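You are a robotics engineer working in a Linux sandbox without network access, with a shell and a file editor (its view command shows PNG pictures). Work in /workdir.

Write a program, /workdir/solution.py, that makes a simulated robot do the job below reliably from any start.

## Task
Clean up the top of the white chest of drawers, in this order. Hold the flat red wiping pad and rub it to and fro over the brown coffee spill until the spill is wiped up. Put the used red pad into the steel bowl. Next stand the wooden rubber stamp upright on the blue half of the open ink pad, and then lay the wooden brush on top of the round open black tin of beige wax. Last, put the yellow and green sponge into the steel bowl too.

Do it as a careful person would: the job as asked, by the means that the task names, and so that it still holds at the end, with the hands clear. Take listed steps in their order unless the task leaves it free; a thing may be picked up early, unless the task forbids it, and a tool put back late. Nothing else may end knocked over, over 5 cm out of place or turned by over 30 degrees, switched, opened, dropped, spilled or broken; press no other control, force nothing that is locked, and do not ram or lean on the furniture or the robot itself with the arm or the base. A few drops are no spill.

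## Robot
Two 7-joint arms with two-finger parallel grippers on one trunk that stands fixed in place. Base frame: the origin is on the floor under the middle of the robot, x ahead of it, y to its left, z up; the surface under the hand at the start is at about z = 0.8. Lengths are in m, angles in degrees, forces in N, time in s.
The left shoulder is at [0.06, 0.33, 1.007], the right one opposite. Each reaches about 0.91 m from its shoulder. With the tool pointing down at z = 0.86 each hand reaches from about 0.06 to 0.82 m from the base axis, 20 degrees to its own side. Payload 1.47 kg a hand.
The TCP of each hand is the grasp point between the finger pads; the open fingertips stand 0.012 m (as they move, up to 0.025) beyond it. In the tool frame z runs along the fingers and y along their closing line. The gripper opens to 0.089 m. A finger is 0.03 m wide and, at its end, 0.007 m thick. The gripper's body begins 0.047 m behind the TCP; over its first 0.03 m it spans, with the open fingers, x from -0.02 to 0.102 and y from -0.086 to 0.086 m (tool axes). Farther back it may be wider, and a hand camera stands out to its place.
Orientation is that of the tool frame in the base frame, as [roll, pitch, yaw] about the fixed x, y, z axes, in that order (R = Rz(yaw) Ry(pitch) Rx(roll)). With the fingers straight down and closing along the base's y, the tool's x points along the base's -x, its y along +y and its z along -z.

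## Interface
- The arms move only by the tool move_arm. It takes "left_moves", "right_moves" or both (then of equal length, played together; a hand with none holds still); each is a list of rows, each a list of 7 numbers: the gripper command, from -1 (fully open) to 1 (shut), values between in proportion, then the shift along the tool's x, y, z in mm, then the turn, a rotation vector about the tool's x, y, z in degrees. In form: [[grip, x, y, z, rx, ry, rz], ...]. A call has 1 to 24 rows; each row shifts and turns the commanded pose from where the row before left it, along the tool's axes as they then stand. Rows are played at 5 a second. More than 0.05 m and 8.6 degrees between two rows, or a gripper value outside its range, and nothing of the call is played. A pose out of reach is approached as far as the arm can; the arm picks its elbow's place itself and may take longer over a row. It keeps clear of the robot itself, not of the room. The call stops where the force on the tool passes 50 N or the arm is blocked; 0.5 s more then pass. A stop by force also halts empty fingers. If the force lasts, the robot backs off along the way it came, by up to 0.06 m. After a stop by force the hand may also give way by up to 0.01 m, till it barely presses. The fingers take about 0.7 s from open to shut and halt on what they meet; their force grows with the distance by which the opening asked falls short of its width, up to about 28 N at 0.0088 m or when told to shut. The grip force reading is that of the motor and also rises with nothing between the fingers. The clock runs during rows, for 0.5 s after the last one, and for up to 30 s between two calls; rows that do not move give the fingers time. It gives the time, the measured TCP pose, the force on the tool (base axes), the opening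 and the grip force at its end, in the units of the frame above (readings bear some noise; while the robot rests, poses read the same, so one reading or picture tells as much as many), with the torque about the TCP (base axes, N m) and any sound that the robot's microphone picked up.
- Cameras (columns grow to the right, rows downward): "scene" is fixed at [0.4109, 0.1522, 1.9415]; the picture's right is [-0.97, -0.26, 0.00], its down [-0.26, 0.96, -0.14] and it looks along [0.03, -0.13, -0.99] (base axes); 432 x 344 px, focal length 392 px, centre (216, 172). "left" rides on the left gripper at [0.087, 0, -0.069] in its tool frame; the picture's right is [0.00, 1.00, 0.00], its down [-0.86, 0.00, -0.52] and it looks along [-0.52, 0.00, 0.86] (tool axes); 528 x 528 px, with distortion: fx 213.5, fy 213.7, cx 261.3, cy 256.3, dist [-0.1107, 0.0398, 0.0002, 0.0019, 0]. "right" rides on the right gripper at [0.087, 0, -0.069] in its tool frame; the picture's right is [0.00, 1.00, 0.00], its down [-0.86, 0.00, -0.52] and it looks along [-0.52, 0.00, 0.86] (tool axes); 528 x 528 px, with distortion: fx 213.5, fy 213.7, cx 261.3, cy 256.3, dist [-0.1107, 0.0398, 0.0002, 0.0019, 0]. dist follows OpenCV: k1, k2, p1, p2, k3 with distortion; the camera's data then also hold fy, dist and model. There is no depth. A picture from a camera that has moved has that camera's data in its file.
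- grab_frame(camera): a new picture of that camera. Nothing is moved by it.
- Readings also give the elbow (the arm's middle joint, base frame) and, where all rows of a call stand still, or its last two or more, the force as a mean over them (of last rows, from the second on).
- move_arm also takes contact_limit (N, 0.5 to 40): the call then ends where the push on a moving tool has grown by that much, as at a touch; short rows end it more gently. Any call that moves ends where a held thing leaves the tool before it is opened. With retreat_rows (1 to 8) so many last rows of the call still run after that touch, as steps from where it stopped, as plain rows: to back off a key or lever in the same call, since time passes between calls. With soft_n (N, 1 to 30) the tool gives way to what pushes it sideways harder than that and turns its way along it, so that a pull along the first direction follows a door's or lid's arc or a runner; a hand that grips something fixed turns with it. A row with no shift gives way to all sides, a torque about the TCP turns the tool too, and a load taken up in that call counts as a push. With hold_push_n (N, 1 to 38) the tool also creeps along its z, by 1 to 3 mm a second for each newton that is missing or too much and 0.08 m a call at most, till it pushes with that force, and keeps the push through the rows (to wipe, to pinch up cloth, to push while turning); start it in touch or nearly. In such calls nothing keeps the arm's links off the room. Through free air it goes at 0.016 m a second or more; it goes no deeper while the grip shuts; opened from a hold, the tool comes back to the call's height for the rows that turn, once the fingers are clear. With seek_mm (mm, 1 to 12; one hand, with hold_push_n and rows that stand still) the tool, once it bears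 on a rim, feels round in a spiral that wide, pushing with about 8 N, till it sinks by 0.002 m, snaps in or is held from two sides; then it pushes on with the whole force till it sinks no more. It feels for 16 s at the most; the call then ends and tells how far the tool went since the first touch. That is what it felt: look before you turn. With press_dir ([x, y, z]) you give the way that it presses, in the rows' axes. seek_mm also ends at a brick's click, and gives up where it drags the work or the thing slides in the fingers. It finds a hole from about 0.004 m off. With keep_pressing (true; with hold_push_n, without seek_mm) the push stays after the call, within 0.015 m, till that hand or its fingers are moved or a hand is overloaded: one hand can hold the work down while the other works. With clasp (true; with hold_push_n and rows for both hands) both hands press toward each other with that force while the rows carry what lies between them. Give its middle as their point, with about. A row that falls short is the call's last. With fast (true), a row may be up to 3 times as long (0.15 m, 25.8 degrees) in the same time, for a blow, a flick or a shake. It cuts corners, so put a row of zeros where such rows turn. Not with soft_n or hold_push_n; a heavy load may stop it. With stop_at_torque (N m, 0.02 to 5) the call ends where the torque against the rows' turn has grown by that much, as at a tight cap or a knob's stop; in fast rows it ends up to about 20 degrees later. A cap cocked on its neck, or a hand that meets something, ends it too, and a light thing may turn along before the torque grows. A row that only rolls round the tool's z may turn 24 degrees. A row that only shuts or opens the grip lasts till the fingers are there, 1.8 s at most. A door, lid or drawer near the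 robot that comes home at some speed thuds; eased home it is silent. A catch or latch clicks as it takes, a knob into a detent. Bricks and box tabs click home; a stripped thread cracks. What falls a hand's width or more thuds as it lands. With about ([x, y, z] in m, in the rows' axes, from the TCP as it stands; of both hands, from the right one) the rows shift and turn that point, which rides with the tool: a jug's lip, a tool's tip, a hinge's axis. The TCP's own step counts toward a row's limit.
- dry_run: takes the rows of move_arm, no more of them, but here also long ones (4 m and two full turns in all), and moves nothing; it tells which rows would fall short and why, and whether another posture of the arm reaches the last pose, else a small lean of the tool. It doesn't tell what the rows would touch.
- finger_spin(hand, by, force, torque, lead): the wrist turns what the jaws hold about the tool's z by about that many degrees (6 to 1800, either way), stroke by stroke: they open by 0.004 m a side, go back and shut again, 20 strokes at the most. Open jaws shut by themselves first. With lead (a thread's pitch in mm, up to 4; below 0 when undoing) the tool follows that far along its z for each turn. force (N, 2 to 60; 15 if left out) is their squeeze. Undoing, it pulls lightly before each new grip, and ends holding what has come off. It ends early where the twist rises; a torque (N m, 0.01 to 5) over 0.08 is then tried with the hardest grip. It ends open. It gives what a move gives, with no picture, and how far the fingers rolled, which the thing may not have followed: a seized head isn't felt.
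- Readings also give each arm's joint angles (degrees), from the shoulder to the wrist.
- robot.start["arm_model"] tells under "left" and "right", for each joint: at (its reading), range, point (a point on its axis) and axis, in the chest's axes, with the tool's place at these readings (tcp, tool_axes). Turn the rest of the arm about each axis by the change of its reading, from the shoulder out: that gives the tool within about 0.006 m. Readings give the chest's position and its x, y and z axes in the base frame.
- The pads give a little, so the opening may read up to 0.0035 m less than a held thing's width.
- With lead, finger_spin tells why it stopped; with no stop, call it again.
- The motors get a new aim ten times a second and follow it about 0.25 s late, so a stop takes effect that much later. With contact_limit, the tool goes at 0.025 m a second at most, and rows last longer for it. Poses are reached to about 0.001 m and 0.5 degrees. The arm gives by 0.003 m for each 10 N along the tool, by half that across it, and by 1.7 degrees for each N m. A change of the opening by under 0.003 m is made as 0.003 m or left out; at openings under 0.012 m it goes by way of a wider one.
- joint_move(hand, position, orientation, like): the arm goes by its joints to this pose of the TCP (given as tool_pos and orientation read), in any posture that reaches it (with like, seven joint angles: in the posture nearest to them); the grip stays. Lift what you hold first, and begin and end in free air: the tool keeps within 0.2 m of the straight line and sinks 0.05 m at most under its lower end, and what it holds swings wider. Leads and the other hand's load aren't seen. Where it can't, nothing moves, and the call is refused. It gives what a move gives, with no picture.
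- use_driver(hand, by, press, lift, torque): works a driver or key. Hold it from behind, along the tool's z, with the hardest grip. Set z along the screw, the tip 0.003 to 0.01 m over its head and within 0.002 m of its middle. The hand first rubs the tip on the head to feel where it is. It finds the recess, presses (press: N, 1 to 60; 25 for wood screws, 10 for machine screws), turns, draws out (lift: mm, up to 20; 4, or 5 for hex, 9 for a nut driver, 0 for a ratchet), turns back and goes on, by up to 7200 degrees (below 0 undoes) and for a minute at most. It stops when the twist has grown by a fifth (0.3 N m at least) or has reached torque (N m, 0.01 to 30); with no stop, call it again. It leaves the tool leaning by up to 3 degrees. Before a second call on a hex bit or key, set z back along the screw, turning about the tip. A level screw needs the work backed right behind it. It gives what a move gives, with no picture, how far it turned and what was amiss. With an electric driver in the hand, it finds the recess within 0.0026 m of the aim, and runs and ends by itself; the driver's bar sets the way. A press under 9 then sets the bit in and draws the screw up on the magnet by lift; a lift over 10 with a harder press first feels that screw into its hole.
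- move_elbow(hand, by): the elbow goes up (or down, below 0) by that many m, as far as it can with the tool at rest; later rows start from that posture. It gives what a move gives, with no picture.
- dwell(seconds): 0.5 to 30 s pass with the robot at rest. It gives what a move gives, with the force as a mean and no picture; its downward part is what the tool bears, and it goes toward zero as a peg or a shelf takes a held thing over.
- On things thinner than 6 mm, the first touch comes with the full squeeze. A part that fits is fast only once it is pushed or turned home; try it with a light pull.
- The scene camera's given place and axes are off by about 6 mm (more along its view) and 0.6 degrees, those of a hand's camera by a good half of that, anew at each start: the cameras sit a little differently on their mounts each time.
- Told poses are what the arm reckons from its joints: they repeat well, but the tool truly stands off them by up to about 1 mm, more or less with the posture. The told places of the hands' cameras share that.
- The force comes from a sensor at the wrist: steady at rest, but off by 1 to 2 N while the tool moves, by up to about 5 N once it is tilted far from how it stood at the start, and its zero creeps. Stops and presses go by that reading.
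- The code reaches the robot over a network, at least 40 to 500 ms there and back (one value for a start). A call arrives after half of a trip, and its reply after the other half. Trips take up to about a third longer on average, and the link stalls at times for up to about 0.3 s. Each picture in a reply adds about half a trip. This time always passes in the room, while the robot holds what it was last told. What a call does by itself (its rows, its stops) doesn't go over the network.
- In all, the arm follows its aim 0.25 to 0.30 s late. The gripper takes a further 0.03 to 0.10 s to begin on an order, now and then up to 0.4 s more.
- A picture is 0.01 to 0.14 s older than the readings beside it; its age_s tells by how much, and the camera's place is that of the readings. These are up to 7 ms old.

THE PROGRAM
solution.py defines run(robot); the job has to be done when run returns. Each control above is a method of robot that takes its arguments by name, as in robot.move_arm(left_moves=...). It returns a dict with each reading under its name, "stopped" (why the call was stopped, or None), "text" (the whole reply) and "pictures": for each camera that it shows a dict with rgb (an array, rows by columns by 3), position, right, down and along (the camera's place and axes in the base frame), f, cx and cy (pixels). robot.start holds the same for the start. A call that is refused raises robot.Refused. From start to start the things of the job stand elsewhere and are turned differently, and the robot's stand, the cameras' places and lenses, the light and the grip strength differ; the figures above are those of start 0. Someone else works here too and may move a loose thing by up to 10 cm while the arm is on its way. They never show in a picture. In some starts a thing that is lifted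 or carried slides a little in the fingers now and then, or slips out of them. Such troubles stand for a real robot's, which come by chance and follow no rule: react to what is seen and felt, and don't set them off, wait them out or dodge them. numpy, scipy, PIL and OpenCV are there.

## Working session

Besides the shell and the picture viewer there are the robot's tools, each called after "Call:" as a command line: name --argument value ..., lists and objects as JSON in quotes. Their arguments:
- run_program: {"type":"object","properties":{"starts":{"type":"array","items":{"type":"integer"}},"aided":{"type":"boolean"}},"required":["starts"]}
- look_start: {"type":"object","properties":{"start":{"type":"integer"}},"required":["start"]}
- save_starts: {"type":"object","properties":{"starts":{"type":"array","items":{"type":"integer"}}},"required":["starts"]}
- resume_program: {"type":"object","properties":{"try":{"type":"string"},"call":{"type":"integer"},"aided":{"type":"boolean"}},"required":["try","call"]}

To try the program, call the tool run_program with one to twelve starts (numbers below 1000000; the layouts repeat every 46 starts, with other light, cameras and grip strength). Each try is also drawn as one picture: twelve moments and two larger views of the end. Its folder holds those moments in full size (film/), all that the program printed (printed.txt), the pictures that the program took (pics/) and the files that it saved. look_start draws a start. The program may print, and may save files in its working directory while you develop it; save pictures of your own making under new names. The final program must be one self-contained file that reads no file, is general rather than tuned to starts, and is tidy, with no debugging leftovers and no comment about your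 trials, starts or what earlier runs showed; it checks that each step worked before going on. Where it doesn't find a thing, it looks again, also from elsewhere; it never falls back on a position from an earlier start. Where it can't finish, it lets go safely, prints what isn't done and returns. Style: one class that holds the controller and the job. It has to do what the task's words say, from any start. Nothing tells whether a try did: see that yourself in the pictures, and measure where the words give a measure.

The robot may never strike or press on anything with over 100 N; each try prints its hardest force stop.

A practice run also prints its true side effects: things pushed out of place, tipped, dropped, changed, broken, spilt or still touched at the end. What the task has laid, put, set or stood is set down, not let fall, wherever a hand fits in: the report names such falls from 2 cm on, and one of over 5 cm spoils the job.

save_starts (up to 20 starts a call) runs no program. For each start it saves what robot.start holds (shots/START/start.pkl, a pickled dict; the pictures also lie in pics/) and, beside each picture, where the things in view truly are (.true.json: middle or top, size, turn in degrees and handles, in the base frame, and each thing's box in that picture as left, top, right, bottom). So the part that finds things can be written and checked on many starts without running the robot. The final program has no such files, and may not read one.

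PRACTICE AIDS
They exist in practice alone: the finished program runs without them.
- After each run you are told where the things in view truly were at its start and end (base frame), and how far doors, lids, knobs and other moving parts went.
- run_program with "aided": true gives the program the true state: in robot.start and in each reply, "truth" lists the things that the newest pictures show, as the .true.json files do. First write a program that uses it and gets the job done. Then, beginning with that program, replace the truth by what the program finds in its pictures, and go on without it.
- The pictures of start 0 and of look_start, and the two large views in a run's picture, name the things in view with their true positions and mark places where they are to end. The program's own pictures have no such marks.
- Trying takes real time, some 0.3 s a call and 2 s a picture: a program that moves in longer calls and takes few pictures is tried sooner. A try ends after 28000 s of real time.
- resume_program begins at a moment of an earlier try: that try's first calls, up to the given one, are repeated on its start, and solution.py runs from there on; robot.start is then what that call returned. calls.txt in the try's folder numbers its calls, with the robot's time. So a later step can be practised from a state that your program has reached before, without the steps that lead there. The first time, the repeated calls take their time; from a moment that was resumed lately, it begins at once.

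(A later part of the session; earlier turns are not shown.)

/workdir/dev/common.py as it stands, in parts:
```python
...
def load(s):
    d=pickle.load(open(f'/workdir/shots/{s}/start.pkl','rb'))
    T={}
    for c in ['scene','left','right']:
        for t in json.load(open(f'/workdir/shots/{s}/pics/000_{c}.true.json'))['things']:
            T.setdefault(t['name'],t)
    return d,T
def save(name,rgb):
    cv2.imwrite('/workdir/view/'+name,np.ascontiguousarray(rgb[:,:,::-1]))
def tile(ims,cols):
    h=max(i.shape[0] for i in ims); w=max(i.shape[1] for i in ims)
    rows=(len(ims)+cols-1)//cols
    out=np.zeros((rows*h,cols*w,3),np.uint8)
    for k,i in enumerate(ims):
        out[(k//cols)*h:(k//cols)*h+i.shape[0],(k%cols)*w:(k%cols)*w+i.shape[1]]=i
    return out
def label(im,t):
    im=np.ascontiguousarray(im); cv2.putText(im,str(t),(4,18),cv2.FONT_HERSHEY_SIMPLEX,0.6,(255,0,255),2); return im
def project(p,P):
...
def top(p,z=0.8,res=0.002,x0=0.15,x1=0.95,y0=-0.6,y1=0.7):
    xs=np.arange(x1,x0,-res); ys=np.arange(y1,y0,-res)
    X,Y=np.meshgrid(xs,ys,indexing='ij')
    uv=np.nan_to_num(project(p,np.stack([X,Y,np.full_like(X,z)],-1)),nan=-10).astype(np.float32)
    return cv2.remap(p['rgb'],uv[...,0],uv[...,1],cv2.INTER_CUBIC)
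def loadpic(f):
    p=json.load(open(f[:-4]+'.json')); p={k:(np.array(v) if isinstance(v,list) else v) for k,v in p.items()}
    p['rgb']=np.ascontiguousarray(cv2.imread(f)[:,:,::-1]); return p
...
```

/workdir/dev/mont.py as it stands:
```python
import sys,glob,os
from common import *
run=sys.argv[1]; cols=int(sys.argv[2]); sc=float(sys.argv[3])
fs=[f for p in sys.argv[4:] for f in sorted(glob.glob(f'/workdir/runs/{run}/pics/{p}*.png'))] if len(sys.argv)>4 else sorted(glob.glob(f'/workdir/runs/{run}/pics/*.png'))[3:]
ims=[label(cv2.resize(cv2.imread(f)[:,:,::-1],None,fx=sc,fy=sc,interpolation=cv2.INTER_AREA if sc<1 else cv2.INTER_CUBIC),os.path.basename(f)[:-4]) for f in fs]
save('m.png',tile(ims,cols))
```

Call:
run_program --starts '[46,47,48,49]' --aided true

```text
start 46: the program ran to its end; ended at 8 s after 5 calls; force stops 0; side effects: scouring pad was laid on the spill, not wiped over it; picture: runs/012_start46/film.png
truly, at the start (base frame, m): scouring pad middle [0.431, -0.134, 0.805], turned 123.0 degrees; steel bowl middle [0.693, -0.281, 0.848], turned 95.0 degrees; rubber stamp middle [0.434, 0.168, 0.839], turned 62.0 degrees; ink pad middle [0.603, 0.147, 0.807], turned -173.0 degrees; pale wax brush middle [0.613, -0.071, 0.818], turned 113.0 degrees; open tin of shoe wax middle [0.789, 0.064, 0.809], turned 11.0 degrees; sponge middle [0.604, 0.326, 0.816]; proofer spray trigger middle [0.43, -0.301, 0.98], turned to -0.0 degrees (shut 0.0, open 20.0); proofer spray middle [0.43, -0.332, 0.912], turned -90.0 degrees; job card middle [0.43, 0.35, 0.801], turned -85.0 degrees
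truly, at the end (base frame, m): scouring pad middle [0.431, -0.134, 0.805], turned 123.0 degrees; steel bowl middle [0.693, -0.281, 0.848], turned 95.0 degrees; rubber stamp middle [0.434, 0.168, 0.839], turned 62.0 degrees; ink pad middle [0.603, 0.147, 0.807], turned -173.0 degrees; pale wax brush middle [0.613, -0.071, 0.818], turned 113.0 degrees; open tin of shoe wax middle [0.789, 0.064, 0.809], turned 11.0 degrees; sponge middle [0.604, 0.326, 0.816]; proofer spray trigger middle [0.43, -0.301, 0.98], turned to -0.0 degrees (shut 0.0, open 20.0); proofer spray middle [0.43, -0.332, 0.912], turned -90.0 degrees; job card middle [0.43, 0.35, 0.801], turned -85.0 degrees; measuring jug middle [0.635, 0.49, 0.872], turned 0.0 degrees; navy shoelace middle [0.473, 0.527, 0.802]; dial middle [0.71, 0.35, 0.848], turned to 0.0 degrees (shut 0.0, open 355.0)
truly, parts that move: proofer spray trigger turns from 0 (shut) to 20 (open) degrees: -0 at the start, -0 to -0 on the way, -0 at the end; dial turns from 0 (shut) to 355 (open) degrees: 0 at the start, 0 to 0 on the way, 0 at the end

start 47: the program ran to its end; ended at 9 s after 5 calls; force stops 0; side effects: scouring pad was laid on the spill, not wiped over it; picture: runs/012_start47/film.png
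truly, at the start (base frame, m): scouring pad middle [0.434, -0.205, 0.805], turned 105.0 degrees; steel bowl middle [0.724, -0.263, 0.848], turned 136.0 degrees; rubber stamp middle [0.411, 0.009, 0.839], turned 163.0 degrees; ink pad middle [0.614, 0.12, 0.807], turned -90.0 degrees; pale wax brush middle [0.647, 0.008, 0.818], turned -116.0 degrees; open tin of shoe wax middle [0.794, 0.113, 0.809], turned 138.0 degrees; sponge middle [0.58, 0.26, 0.816]; proofer spray trigger middle [0.43, -0.351, 0.98], turned to -0.0 degrees (shut 0.0, open 20.0); proofer spray middle [0.43, -0.382, 0.912], turned -90.0 degrees; job card middle [0.43, 0.3, 0.801], turned -85.0 degrees; cream cleaner middle [0.676, -0.136, 1.513], turned -91.0 degrees
truly, at the end (base frame, m): scouring pad middle [0.434, -0.205, 0.805], turned 105.0 degrees; steel bowl middle [0.724, -0.263, 0.848], turned 136.0 degrees; rubber stamp middle [0.411, 0.009, 0.839], turned 163.0 degrees; ink pad middle [0.614, 0.12, 0.807], turned -90.0 degrees; pale wax brush middle [0.647, 0.008, 0.818], turned -116.0 degrees; open tin of shoe wax middle [0.794, 0.113, 0.809], turned 138.0 degrees; sponge middle [0.58, 0.26, 0.816]; proofer spray middle [0.43, -0.382, 0.912], turned -90.0 degrees; job card middle [0.43, 0.3, 0.801], turned -85.0 degrees; measuring jug middle [0.635, 0.44, 0.872], turned 0.0 degrees; navy shoelace middle [0.473, 0.477, 0.802]; dial middle [0.71, 0.3, 0.848], turned to 0.0 degrees (shut 0.0, open 355.0)
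truly, parts that move: proofer spray trigger turns from 0 (shut) to 20 (open) degrees: -0 at the start, -0 to -0 on the way, -0 at the end; dial turns from 0 (shut) to 355 (open) degrees: 0 at the start, 0 to 0 on the way, 0 at the end

start 48: the program ran to its end; ended at 8 s after 5 calls; force stops 0; side effects: scouring pad was laid on the spill, not wiped over it; picture: runs/012_start48/film.png
truly, at the start (base frame, m): scouring pad middle [0.377, -0.204, 0.805], turned 36.0 degrees; steel bowl middle [0.674, -0.276, 0.848], turned -99.0 degrees; rubber stamp middle [0.338, 0.06, 0.839], turned 163.0 degrees; ink pad middle [0.643, 0.202, 0.807], turned 175.0 degrees; pale wax brush middle [0.564, -0.004, 0.818], turned -18.0 degrees; open tin of shoe wax middle [0.749, 0.011, 0.809], turned 73.0 degrees; sponge middle [0.508, 0.31, 0.816]; proofer spray trigger middle [0.38, -0.351, 0.98], turned to -0.0 degrees (shut 0.0, open 20.0); job card middle [0.38, 0.3, 0.801], turned -85.0 degrees; proofer spray middle [0.38, -0.382, 0.912], turned -90.0 degrees; measuring jug middle [0.585, 0.44, 0.872], turned 0.0 degrees; dial middle [0.66, 0.3, 0.848], turned to 0.0 degrees (shut 0.0, open 355.0); ink pad lid middle [0.637, 0.129, 0.802], turned to 180.0 degrees (shut 0.0, open 180.0); navy shoelace middle [0.423, 0.477, 0.802]
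truly, at the end (base frame, m): scouring pad middle [0.377, -0.204, 0.805], turned 36.0 degrees; steel bowl middle [0.674, -0.276, 0.848], turned -99.0 degrees; rubber stamp middle [0.338, 0.06, 0.839], turned 163.0 degrees; ink pad middle [0.643, 0.202, 0.807], turned 175.0 degrees; pale wax brush middle [0.564, -0.004, 0.818], turned -18.0 degrees; open tin of shoe wax middle [0.749, 0.011, 0.809], turned 73.0 degrees; sponge middle [0.508, 0.31, 0.816]; proofer spray trigger middle [0.38, -0.351, 0.98], turned to -0.0 degrees (shut 0.0, open 20.0); proofer spray middle [0.38, -0.382, 0.912], turned -90.0 degrees; job card middle [0.38, 0.3, 0.801], turned -85.0 degrees; measuring jug middle [0.585, 0.44, 0.872], turned 0.0 degrees; dial middle [0.66, 0.3, 0.848], turned to 0.0 degrees (shut 0.0, open 355.0); navy shoelace middle [0.423, 0.477, 0.802]; kitchen timer middle [0.66, 0.3, 0.817], turned -90.0 degrees; ink pad lid middle [0.637, 0.129, 0.802], turned to 180.0 degrees (shut 0.0, open 180.0)
truly, parts that move: proofer spray trigger turns from 0 (shut) to 20 (open) degrees: -0 at the start, -0 to -0 on the way, -0 at the end; dial turns from 0 (shut) to 355 (open) degrees: 0 at the start, 0 to 0 on the way, 0 at the end; ink pad lid turns from 0 (shut) to 180 (open) degrees: 180 at the start, 180 to 180 on the way, 180 at the end

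start 49: the program ran to its end; ended at 8 s after 5 calls; force stops 0; side effects: scouring pad was laid on the spill, not wiped over it; picture: runs/012_start49/film.png
truly, at the start (base frame, m): scouring pad middle [0.362, -0.188, 0.805], turned 2.0 degrees; steel bowl middle [0.601, -0.352, 0.848], turned -166.0 degrees; rubber stamp middle [0.361, 0.086, 0.839], turned 146.0 degrees; ink pad middle [0.646, 0.169, 0.807], turned -134.0 degrees; pale wax brush middle [0.577, 0.02, 0.818], turned -38.0 degrees; open tin of shoe wax middle [0.752, -0.011, 0.809], turned 158.0 degrees; sponge middle [0.483, 0.141, 0.816]; proofer spray trigger middle [0.38, -0.351, 0.98], turned to -0.0 degrees (shut 0.0, open 20.0); proofer spray middle [0.38, -0.382, 0.912], turned -90.0 degrees; job card middle [0.38, 0.3, 0.801], turned -85.0 degrees
truly, at the end (base frame, m): scouring pad middle [0.362, -0.188, 0.805], turned 2.0 degrees; steel bowl middle [0.601, -0.352, 0.848], turned -166.0 degrees; rubber stamp middle [0.361, 0.086, 0.839], turned 146.0 degrees; ink pad middle [0.646, 0.169, 0.807], turned -134.0 degrees; pale wax brush middle [0.577, 0.02, 0.818], turned -38.0 degrees; open tin of shoe wax middle [0.752, -0.011, 0.809], turned 158.0 degrees; sponge middle [0.483, 0.141, 0.816]; proofer spray trigger middle [0.38, -0.351, 0.98], turned to -0.0 degrees (shut 0.0, open 20.0); proofer spray middle [0.38, -0.382, 0.912], turned -90.0 degrees; job card middle [0.38, 0.3, 0.801], turned -85.0 degrees; measuring jug middle [0.585, 0.44, 0.872], turned 0.0 degrees; dial middle [0.66, 0.3, 0.848], turned to 0.0 degrees (shut 0.0, open 355.0); navy shoelace middle [0.423, 0.477, 0.802]; kitchen timer middle [0.66, 0.3, 0.817], turned -90.0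 degrees
truly, parts that move: proofer spray trigger turns from 0 (shut) to 20 (open) degrees: -0 at the start, -0 to -0 on the way, -0 at the end; dial turns from 0 (shut) to 355 (open) degrees: 0 at the start, 0 to 0 on the way, 0 at the end
```

```bash
cd /workdir; ls runs runs/*start46
```

```text
runs:
004_start0
005_start0
006_start0
006_start1
007_start0
008_start0
009_start0
010_start0
011_start0
012_start46
012_start47
012_start48
012_start49

runs/012_start46:
calls.txt
film
film.png
pics
printed.txt
solution.py
survey.pkl
```

```bash
cd /workdir/dev && cat > t2.py <<'EOF'
from common import *
ims=[]
for s in (46,47,48,49):
    o=pickle.load(open(f'/workdir/runs/012_start{s}/survey.pkl','rb'))
    ims+=[label(top(o[h]['pictures'][h]),f'{s} {h}') for h in ('scene','left','right')]
save('m.png',tile(ims,3))
o=pickle.load(open(f'/workdir/runs/012_start46/survey.pkl','rb'))
save('m2.png',tile([o[h]['pictures'][h]['rgb'] for h in ('left','right')],2))
EOF
python3 t2.py
```

```text
(no output)
```

View /workdir/view/m.png

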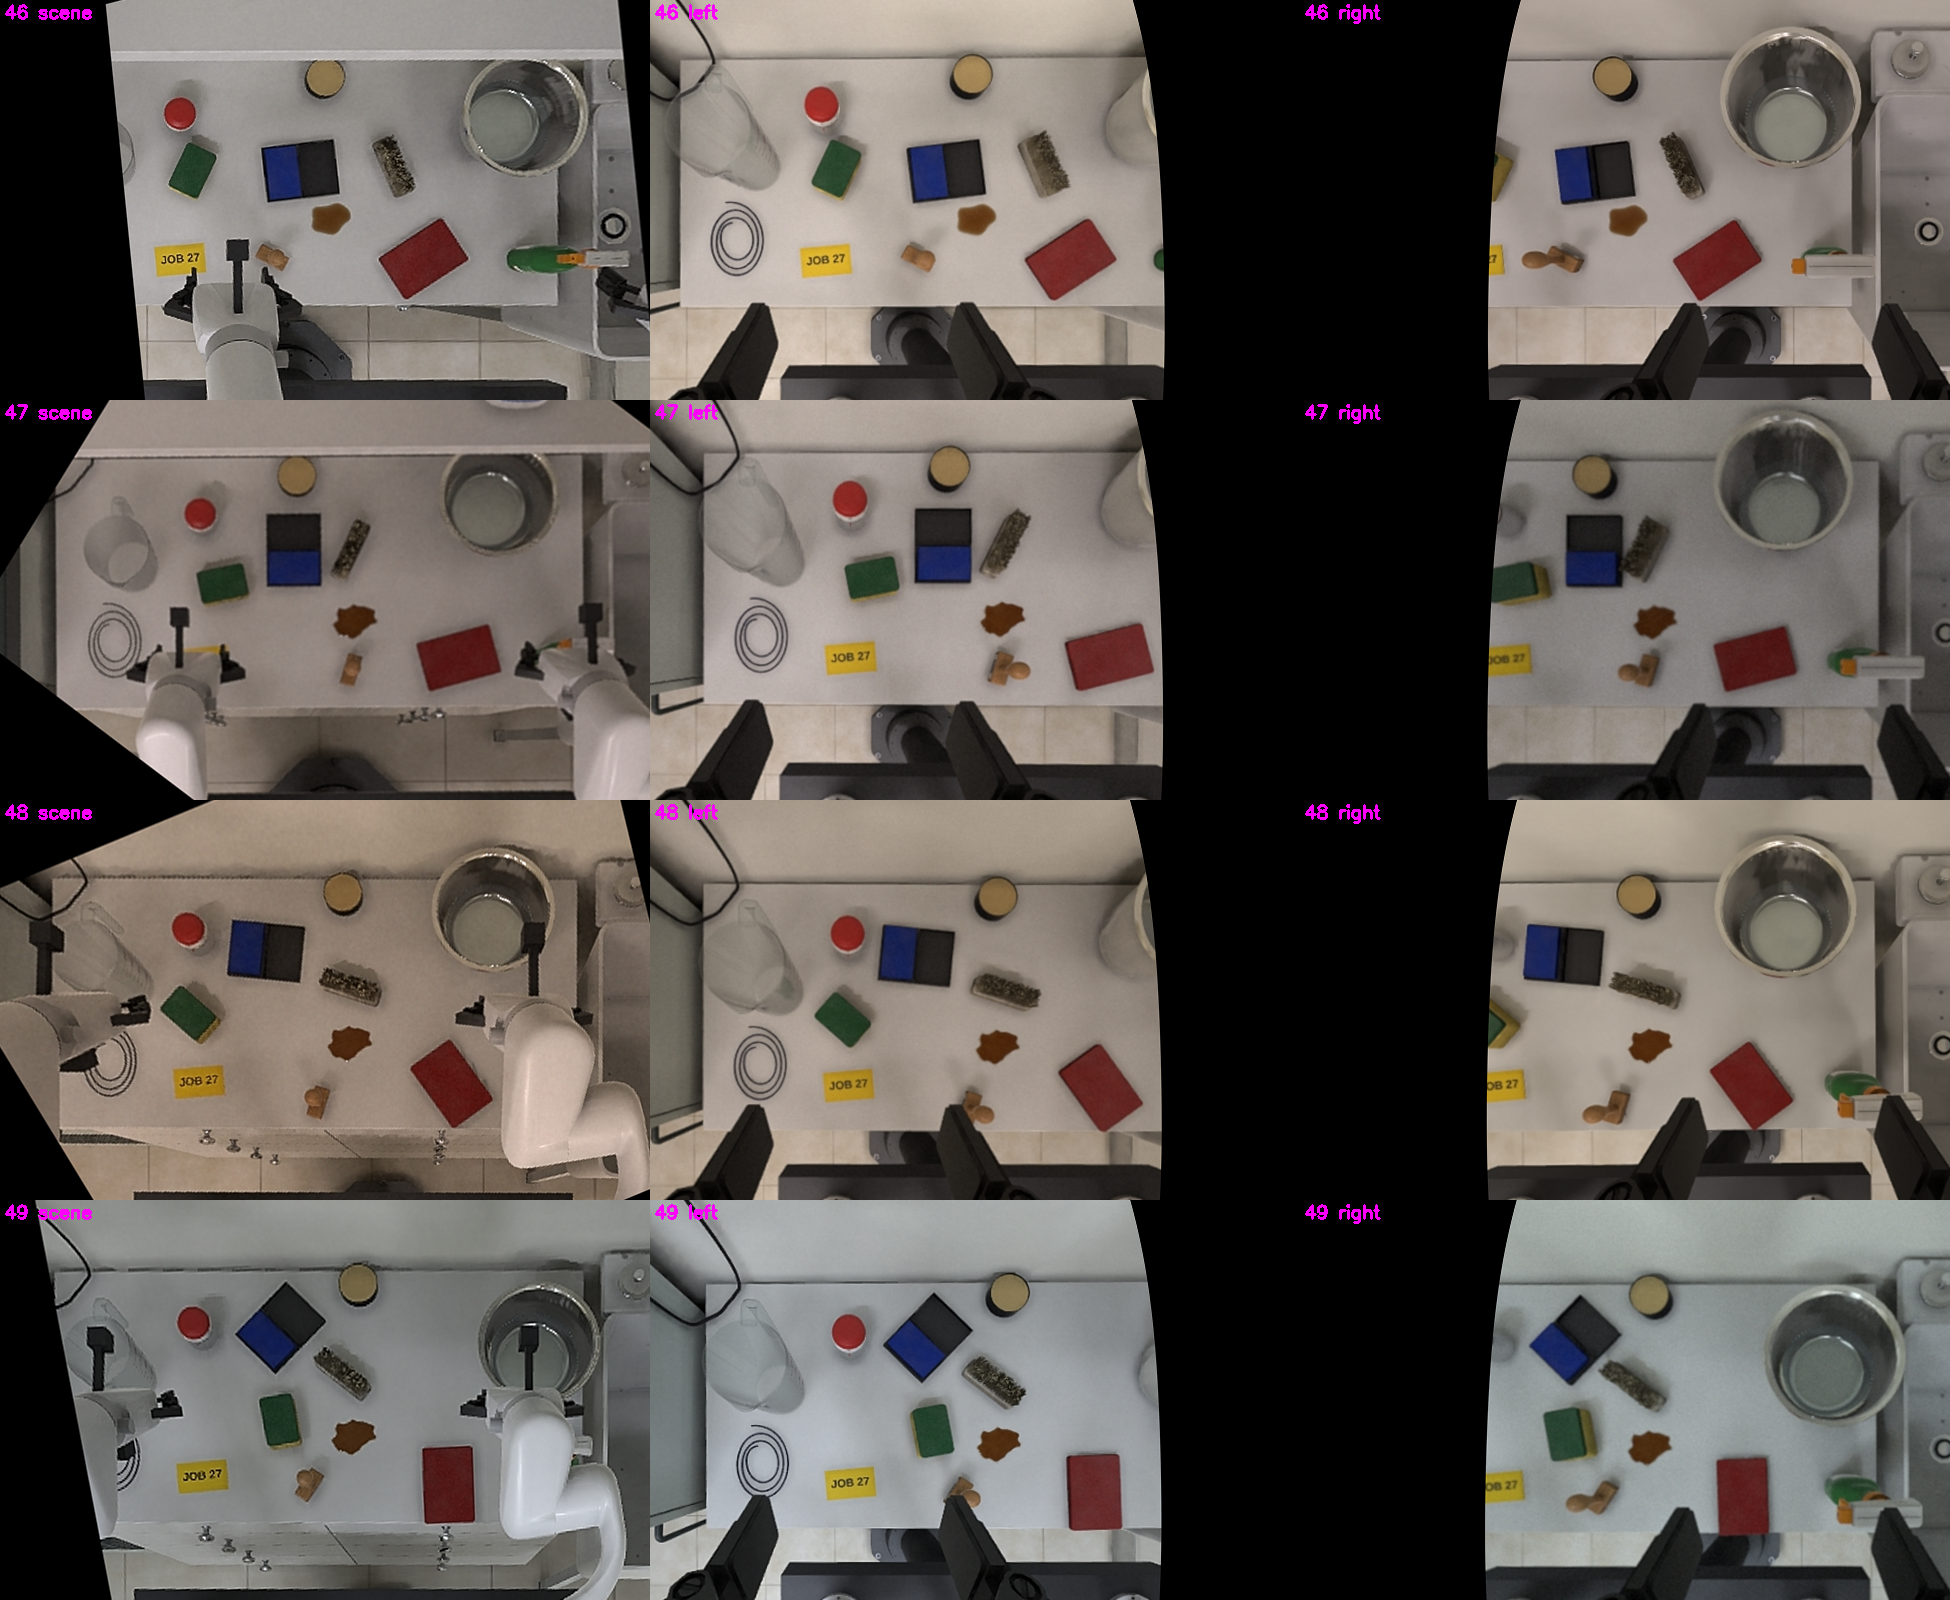

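View /workdir/view/m2.png

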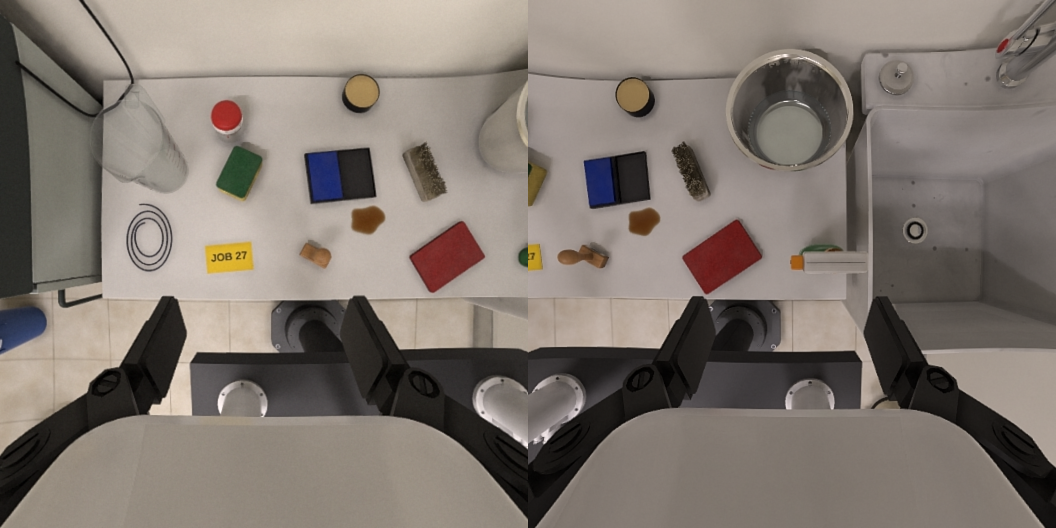

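```bash
cd /workdir/dev && cat > t3.py <<'EOF'
from common import *
import matplotlib
EOF
python3 t3.py; cat > t3.py <<'EOF'
from common import *
np.set_printoptions(precision=2,suppress=True,linewidth=200)
from collections import defaultdict
S=defaultdict(list)
def chest(T):
    if 'job card' in T: return np.array(T['job card']['centre'][:2])-[0.43,0.35]
    return np.array(T['proofer spray']['centre'][:2])-[0.43,-0.332]
for s in range(60):
    d,T=load(s); o=chest(T)
    for c in ('left','right'):
        p=d['pictures'][c]; rgb=cv2.GaussianBlur(p['rgb'].astype(np.float32),(0,0),0.7)
        t=top(p,res=0.004,x0=0.36,x1=0.72,y0=-0.35,y1=0.45).reshape(-1,3); w=np.median(t,0)
        S['white'].append(w[None]/255)
        def samp(n,c0,z,hx,hy,yaw=0):
            g=np.mgrid[-1:1:7j,-1:1:7j].reshape(2,-1).T*[hx,hy]; a=np.radians(yaw)
            P=np.c_[g@[[np.cos(a),np.sin(a)],[-np.sin(a),np.cos(a)]]+c0[:2],np.full(len(g),z)]
            uv=project(p,P); ok=(uv[:,0]>0)&(uv[:,0]<527)&(uv[:,1]>0)&(uv[:,1]<290)
            if ok.all(): S[n].append(rgb[uv[:,1].round().astype(int),uv[:,0].round().astype(int)]/w)
        for n,z,hx,hy in [('scouring pad',.809,.06,.035),('ink pad',.814,.04,.02),('pale wax brush',.825,.01,.045),('open tin of shoe wax',.817,.017,.017),('sponge',.832,.015,.015),('rubber stamp',.861,.006,.006),('job card',.801,.025,.02)]:
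            if n in T: samp(n,np.array(T[n]['centre']),z,hx,hy,T[n].get('yaw',0))
        if 'rubber stamp' in T: samp('stamp base',np.array(T['rubber stamp']['centre']),.815,.022,.006,T['rubber stamp']['yaw'])
        samp('spill',o+[.51,.05],.8,.012,.012); samp('timer',o+[.71,.35],.858,.012,.012); samp('bottle',o+[.43,-.332],.86,.01,.01); samp('jug',o+[.635,.49],.83,.025,.025)
for n,v in S.items():
    v=np.concatenate(v).astype(np.float32); h=cv2.cvtColor(v[None],cv2.COLOR_RGB2HSV)[0]; h[:,0]=(h[:,0]+60)%360-60
    q=[2,10,50,90,98]
    print(f'{n:22s} n={len(v):5d} rgb',np.median(v,0),'H',np.percentile(h[:,0],q).round(0),'S',np.percentile(h[:,1],q),'V',np.percentile(h[:,2],q))
fs=['010_start0/pics/'+f for f in sorted(__import__('os').listdir('/workdir/runs/010_start0/pics')) if f.endswith('png')]
print([f[16:] for f in fs])
EOF
python3 t3.py
```

```text
white                  n=  120 rgb [0.59 0.57 0.55] H [ 15.  26.  35. 172. 236.] S [0.01 0.03 0.08 0.15 0.19] V [0.49 0.54 0.59 0.67 0.7 ]
scouring pad           n= 5831 rgb [0.71 0.25 0.24] H [-1. -1.  0.  1.  2.] S [0.57 0.6  0.66 0.7  0.73] V [0.62 0.65 0.71 0.75 0.79]
ink pad                n= 2744 rgb [0.18 0.27 0.7 ] H [228. 229. 230. 231. 232.] S [0.64 0.69 0.74 0.78 0.79] V [0.6  0.63 0.7  0.74 0.77]
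pale wax brush         n= 1715 rgb [0.44 0.41 0.33] H [36. 38. 42. 45. 47.] S [0.19 0.22 0.25 0.3  0.34] V [0.28 0.34 0.44 0.58 0.67]
sponge                 n= 4655 rgb [0.26 0.43 0.31] H [129. 131. 134. 137. 139.] S [0.29 0.31 0.4  0.45 0.47] V [0.38 0.39 0.43 0.47 0.51]
rubber stamp           n= 5292 rgb [0.9  0.68 0.46] H [27. 28. 30. 31. 32.] S [0.37 0.43 0.49 0.52 0.53] V [0.65 0.74 0.9  1.05 1.12]
stamp base             n= 5390 rgb [0.76 0.57 0.38] H [27. 28. 30. 31. 31.] S [0.39 0.45 0.51 0.54 0.59] V [0.5  0.6  0.76 0.92 1.02]
spill                  n= 5880 rgb [0.57 0.34 0.17] H [23. 24. 26. 28. 30.] S [0.63 0.67 0.7  0.74 0.76] V [0.5  0.53 0.57 0.61 0.64]
bottle                 n= 3528 rgb [0.29 0.59 0.32] H [122. 123. 126. 128. 222.] S [0.01 0.47 0.51 0.54 0.55] V [0.51 0.55 0.59 0.66 1.13]
jug                    n= 2695 rgb [0.9  0.92 0.91] H [ 25. 103. 160. 181. 192.] S [0.01 0.02 0.03 0.04 0.05] V [0.77 0.84 0.92 0.99 1.02]
job card               n= 5390 rgb [1.12 0.97 0.22] H [47. 48. 49. 50. 50.] S [0.62 0.71 0.8  0.83 0.85] V [0.64 0.76 1.12 1.24 1.28]
open tin of shoe wax   n=  245 rgb [1.03 0.91 0.61] H [40. 40. 42. 43. 44.] S [0.38 0.39 0.4  0.42 0.42] V [0.94 0.96 1.03 1.06 1.07]
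timer                  n=   49 rgb [0.89 0.27 0.25] H [1. 1. 2. 2. 3.] S [0.69 0.7  0.72 0.73 0.74] V [0.86 0.87 0.89 0.91 0.92]
['000_left.png', '000_right.png', '000_scene.png', '007_left.png', '009_left.png', '012_left.png', '014_left.png', '017_left.png', '021_left.png', '023_left.png', '028_left.png', '029_right.png', '032_right.png', '034_right.png', '035_left.png', '042_right.png', '048_left.png', '050_right.png', '052_right.png', '053_left.png', '056_left.png', '057_right.png', '061_right.png', '064_left.png', '067_left.png', '070_left.png', '073_left.png', '075_left.png', '077_left.png', '078_right.png', '083_left.png']Traceback (most recent call last):
  File "/workdir/dev/t3.py", line 2, in <module>
    import matplotlib
ModuleNotFoundError: No module named 'matplotlib'
```

```bash
cd /workdir/dev && cat > t4.py <<'EOF'
from common import *
ims=[]
def crop(f,P,w):
    p=loadpic('/workdir/runs/010_start0/pics/'+f+'.png'); u,v=project(p,np.array(P)).astype(int)
    im=cv2.copyMakeBorder(p['rgb'],w,w,w,w,0)[v:v+2*w,u:u+2*w]
    return p,cv2.resize(im,(480,480),interpolation=cv2.INTER_CUBIC),(u-w,v-w),240/w
def draw(p,im,o,k,pts):
    for a,b in ((project(p,np.array(pts))-o+0.5)*k).astype(int): cv2.circle(im,(int(a),int(b)),2,(0,255,0),-1)
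def box(c,yaw,l,w,z0,z1):
    a=np.radians(yaw); R=np.array([[np.cos(a),np.sin(a)],[-np.sin(a),np.cos(a)]])
    return [[*(np.array([i*l/2,j*w/2])@R+c),z] for i in(-1,1) for j in(-1,1) for z in (z0,z1)]
for f in ('007_left','021_left','048_left','042_right'):
    p,im,o,k=crop(f,[0.434,0.168,0.84],110 if f!='042_right' else 60); draw(p,im,o,k,box([0.434,0.168],62,.062,.032,.8,.82)+[[.434,.168,.861],[.434,.168,.878]]); ims.append(im)
p,im,o,k=crop('064_left',[0.6,0.12,0.81],150); draw(p,im,o,k,box([0.603,0.147],7,.11,.072,.8,.814)); ims.append(im)
p,im,o,k=crop('034_right',[0.613,-0.071,0.82],200); ims.append(im)
p,im,o,k=crop('035_left',[0.6,0.12,0.81],120); ims.append(im)
p,im,o,k=crop('083_left',[0.568,0.35,0.82],110); ims.append(im)
save('m.png',tile(ims,4))
EOF
python3 t4.py
```

```text
Traceback (most recent call last):
  File "/workdir/dev/t4.py", line 13, in <module>
    p,im,o,k=crop(f,[0.434,0.168,0.84],110 if f!='042_right' else 60); draw(p,im,o,k,box([0.434,0.168],62,.062,.032,.8,.82)+[[.434,.168,.861],[.434,.168,.878]]); ims.append(im)
             ~~~~^^^^^^^^^^^^^^^^^^^^^^^^^^^^^^^^^^^^^^^^^^^^^^^^^^^^
  File "/workdir/dev/t4.py", line 6, in crop
    return p,cv2.resize(im,(480,480),interpolation=cv2.INTER_CUBIC),(u-w,v-w),240/w
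             ~~~~~~~~~~^^^^^^^^^^^^^^^^^^^^^^^^^^^^^^^^^^^^^^^^^^^^
cv2.error: OpenCV(4.12.0) /io/opencv/modules/imgproc/src/resize.cpp:4208: error: (-215:Assertion failed) !ssize.empty() in function 'resize'
```

View /workdir/view/m.png

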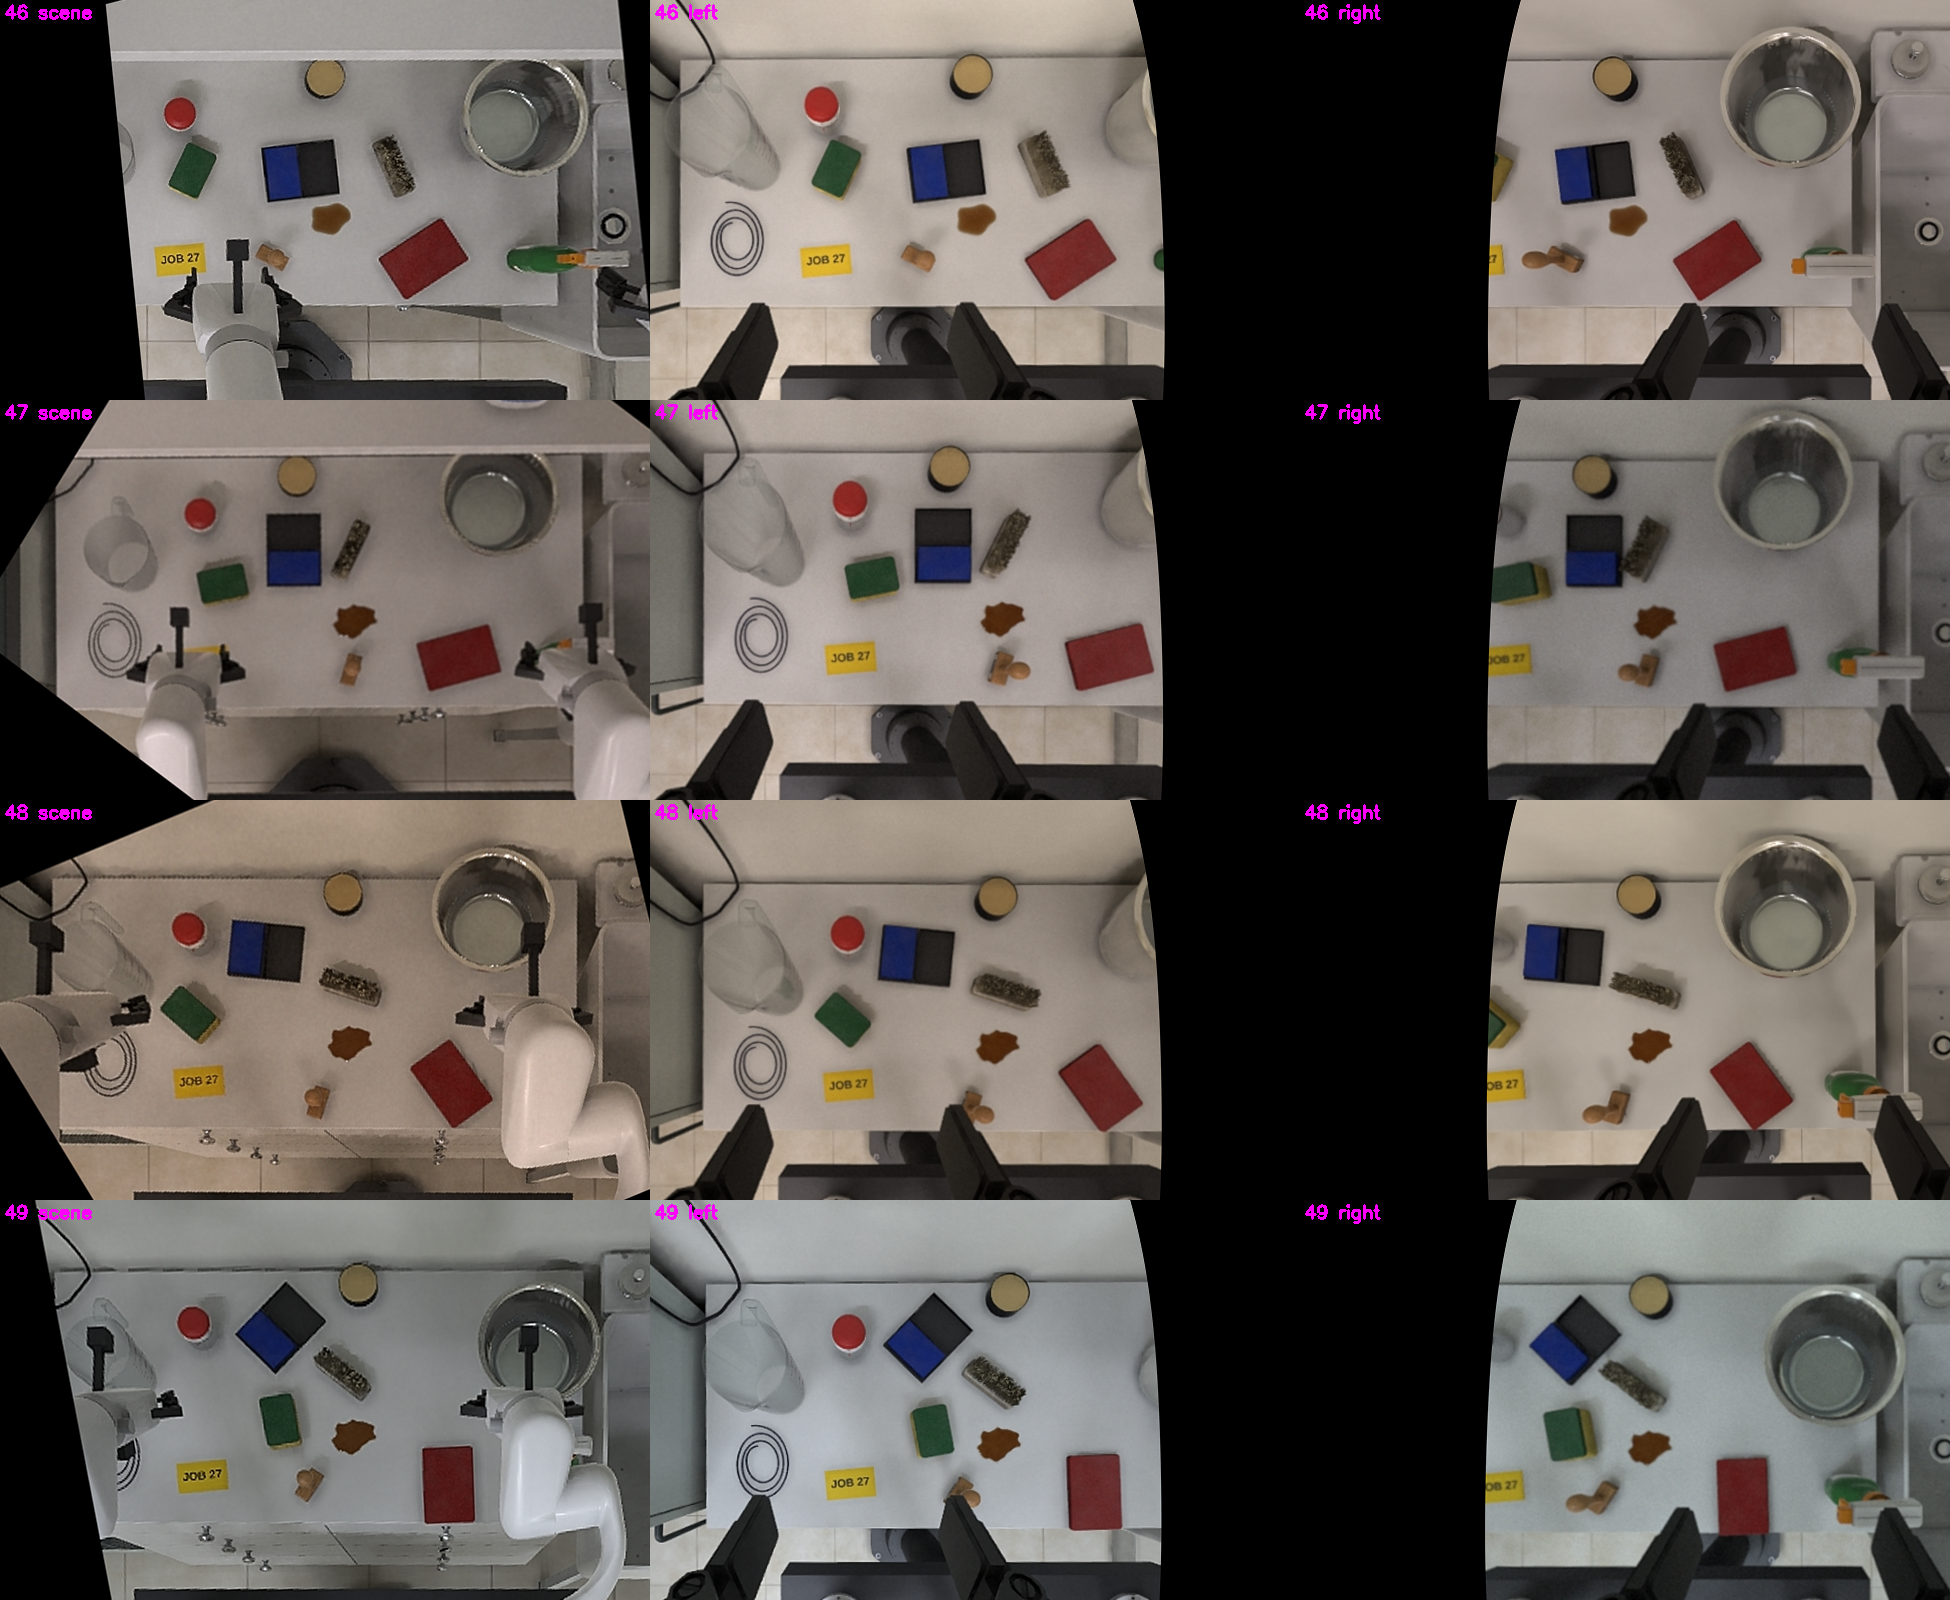

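```bash
cd /workdir/dev && python3 mont.py 010_start0 3 1 048 050 052 057 064 034
```

```text
(no output)
```

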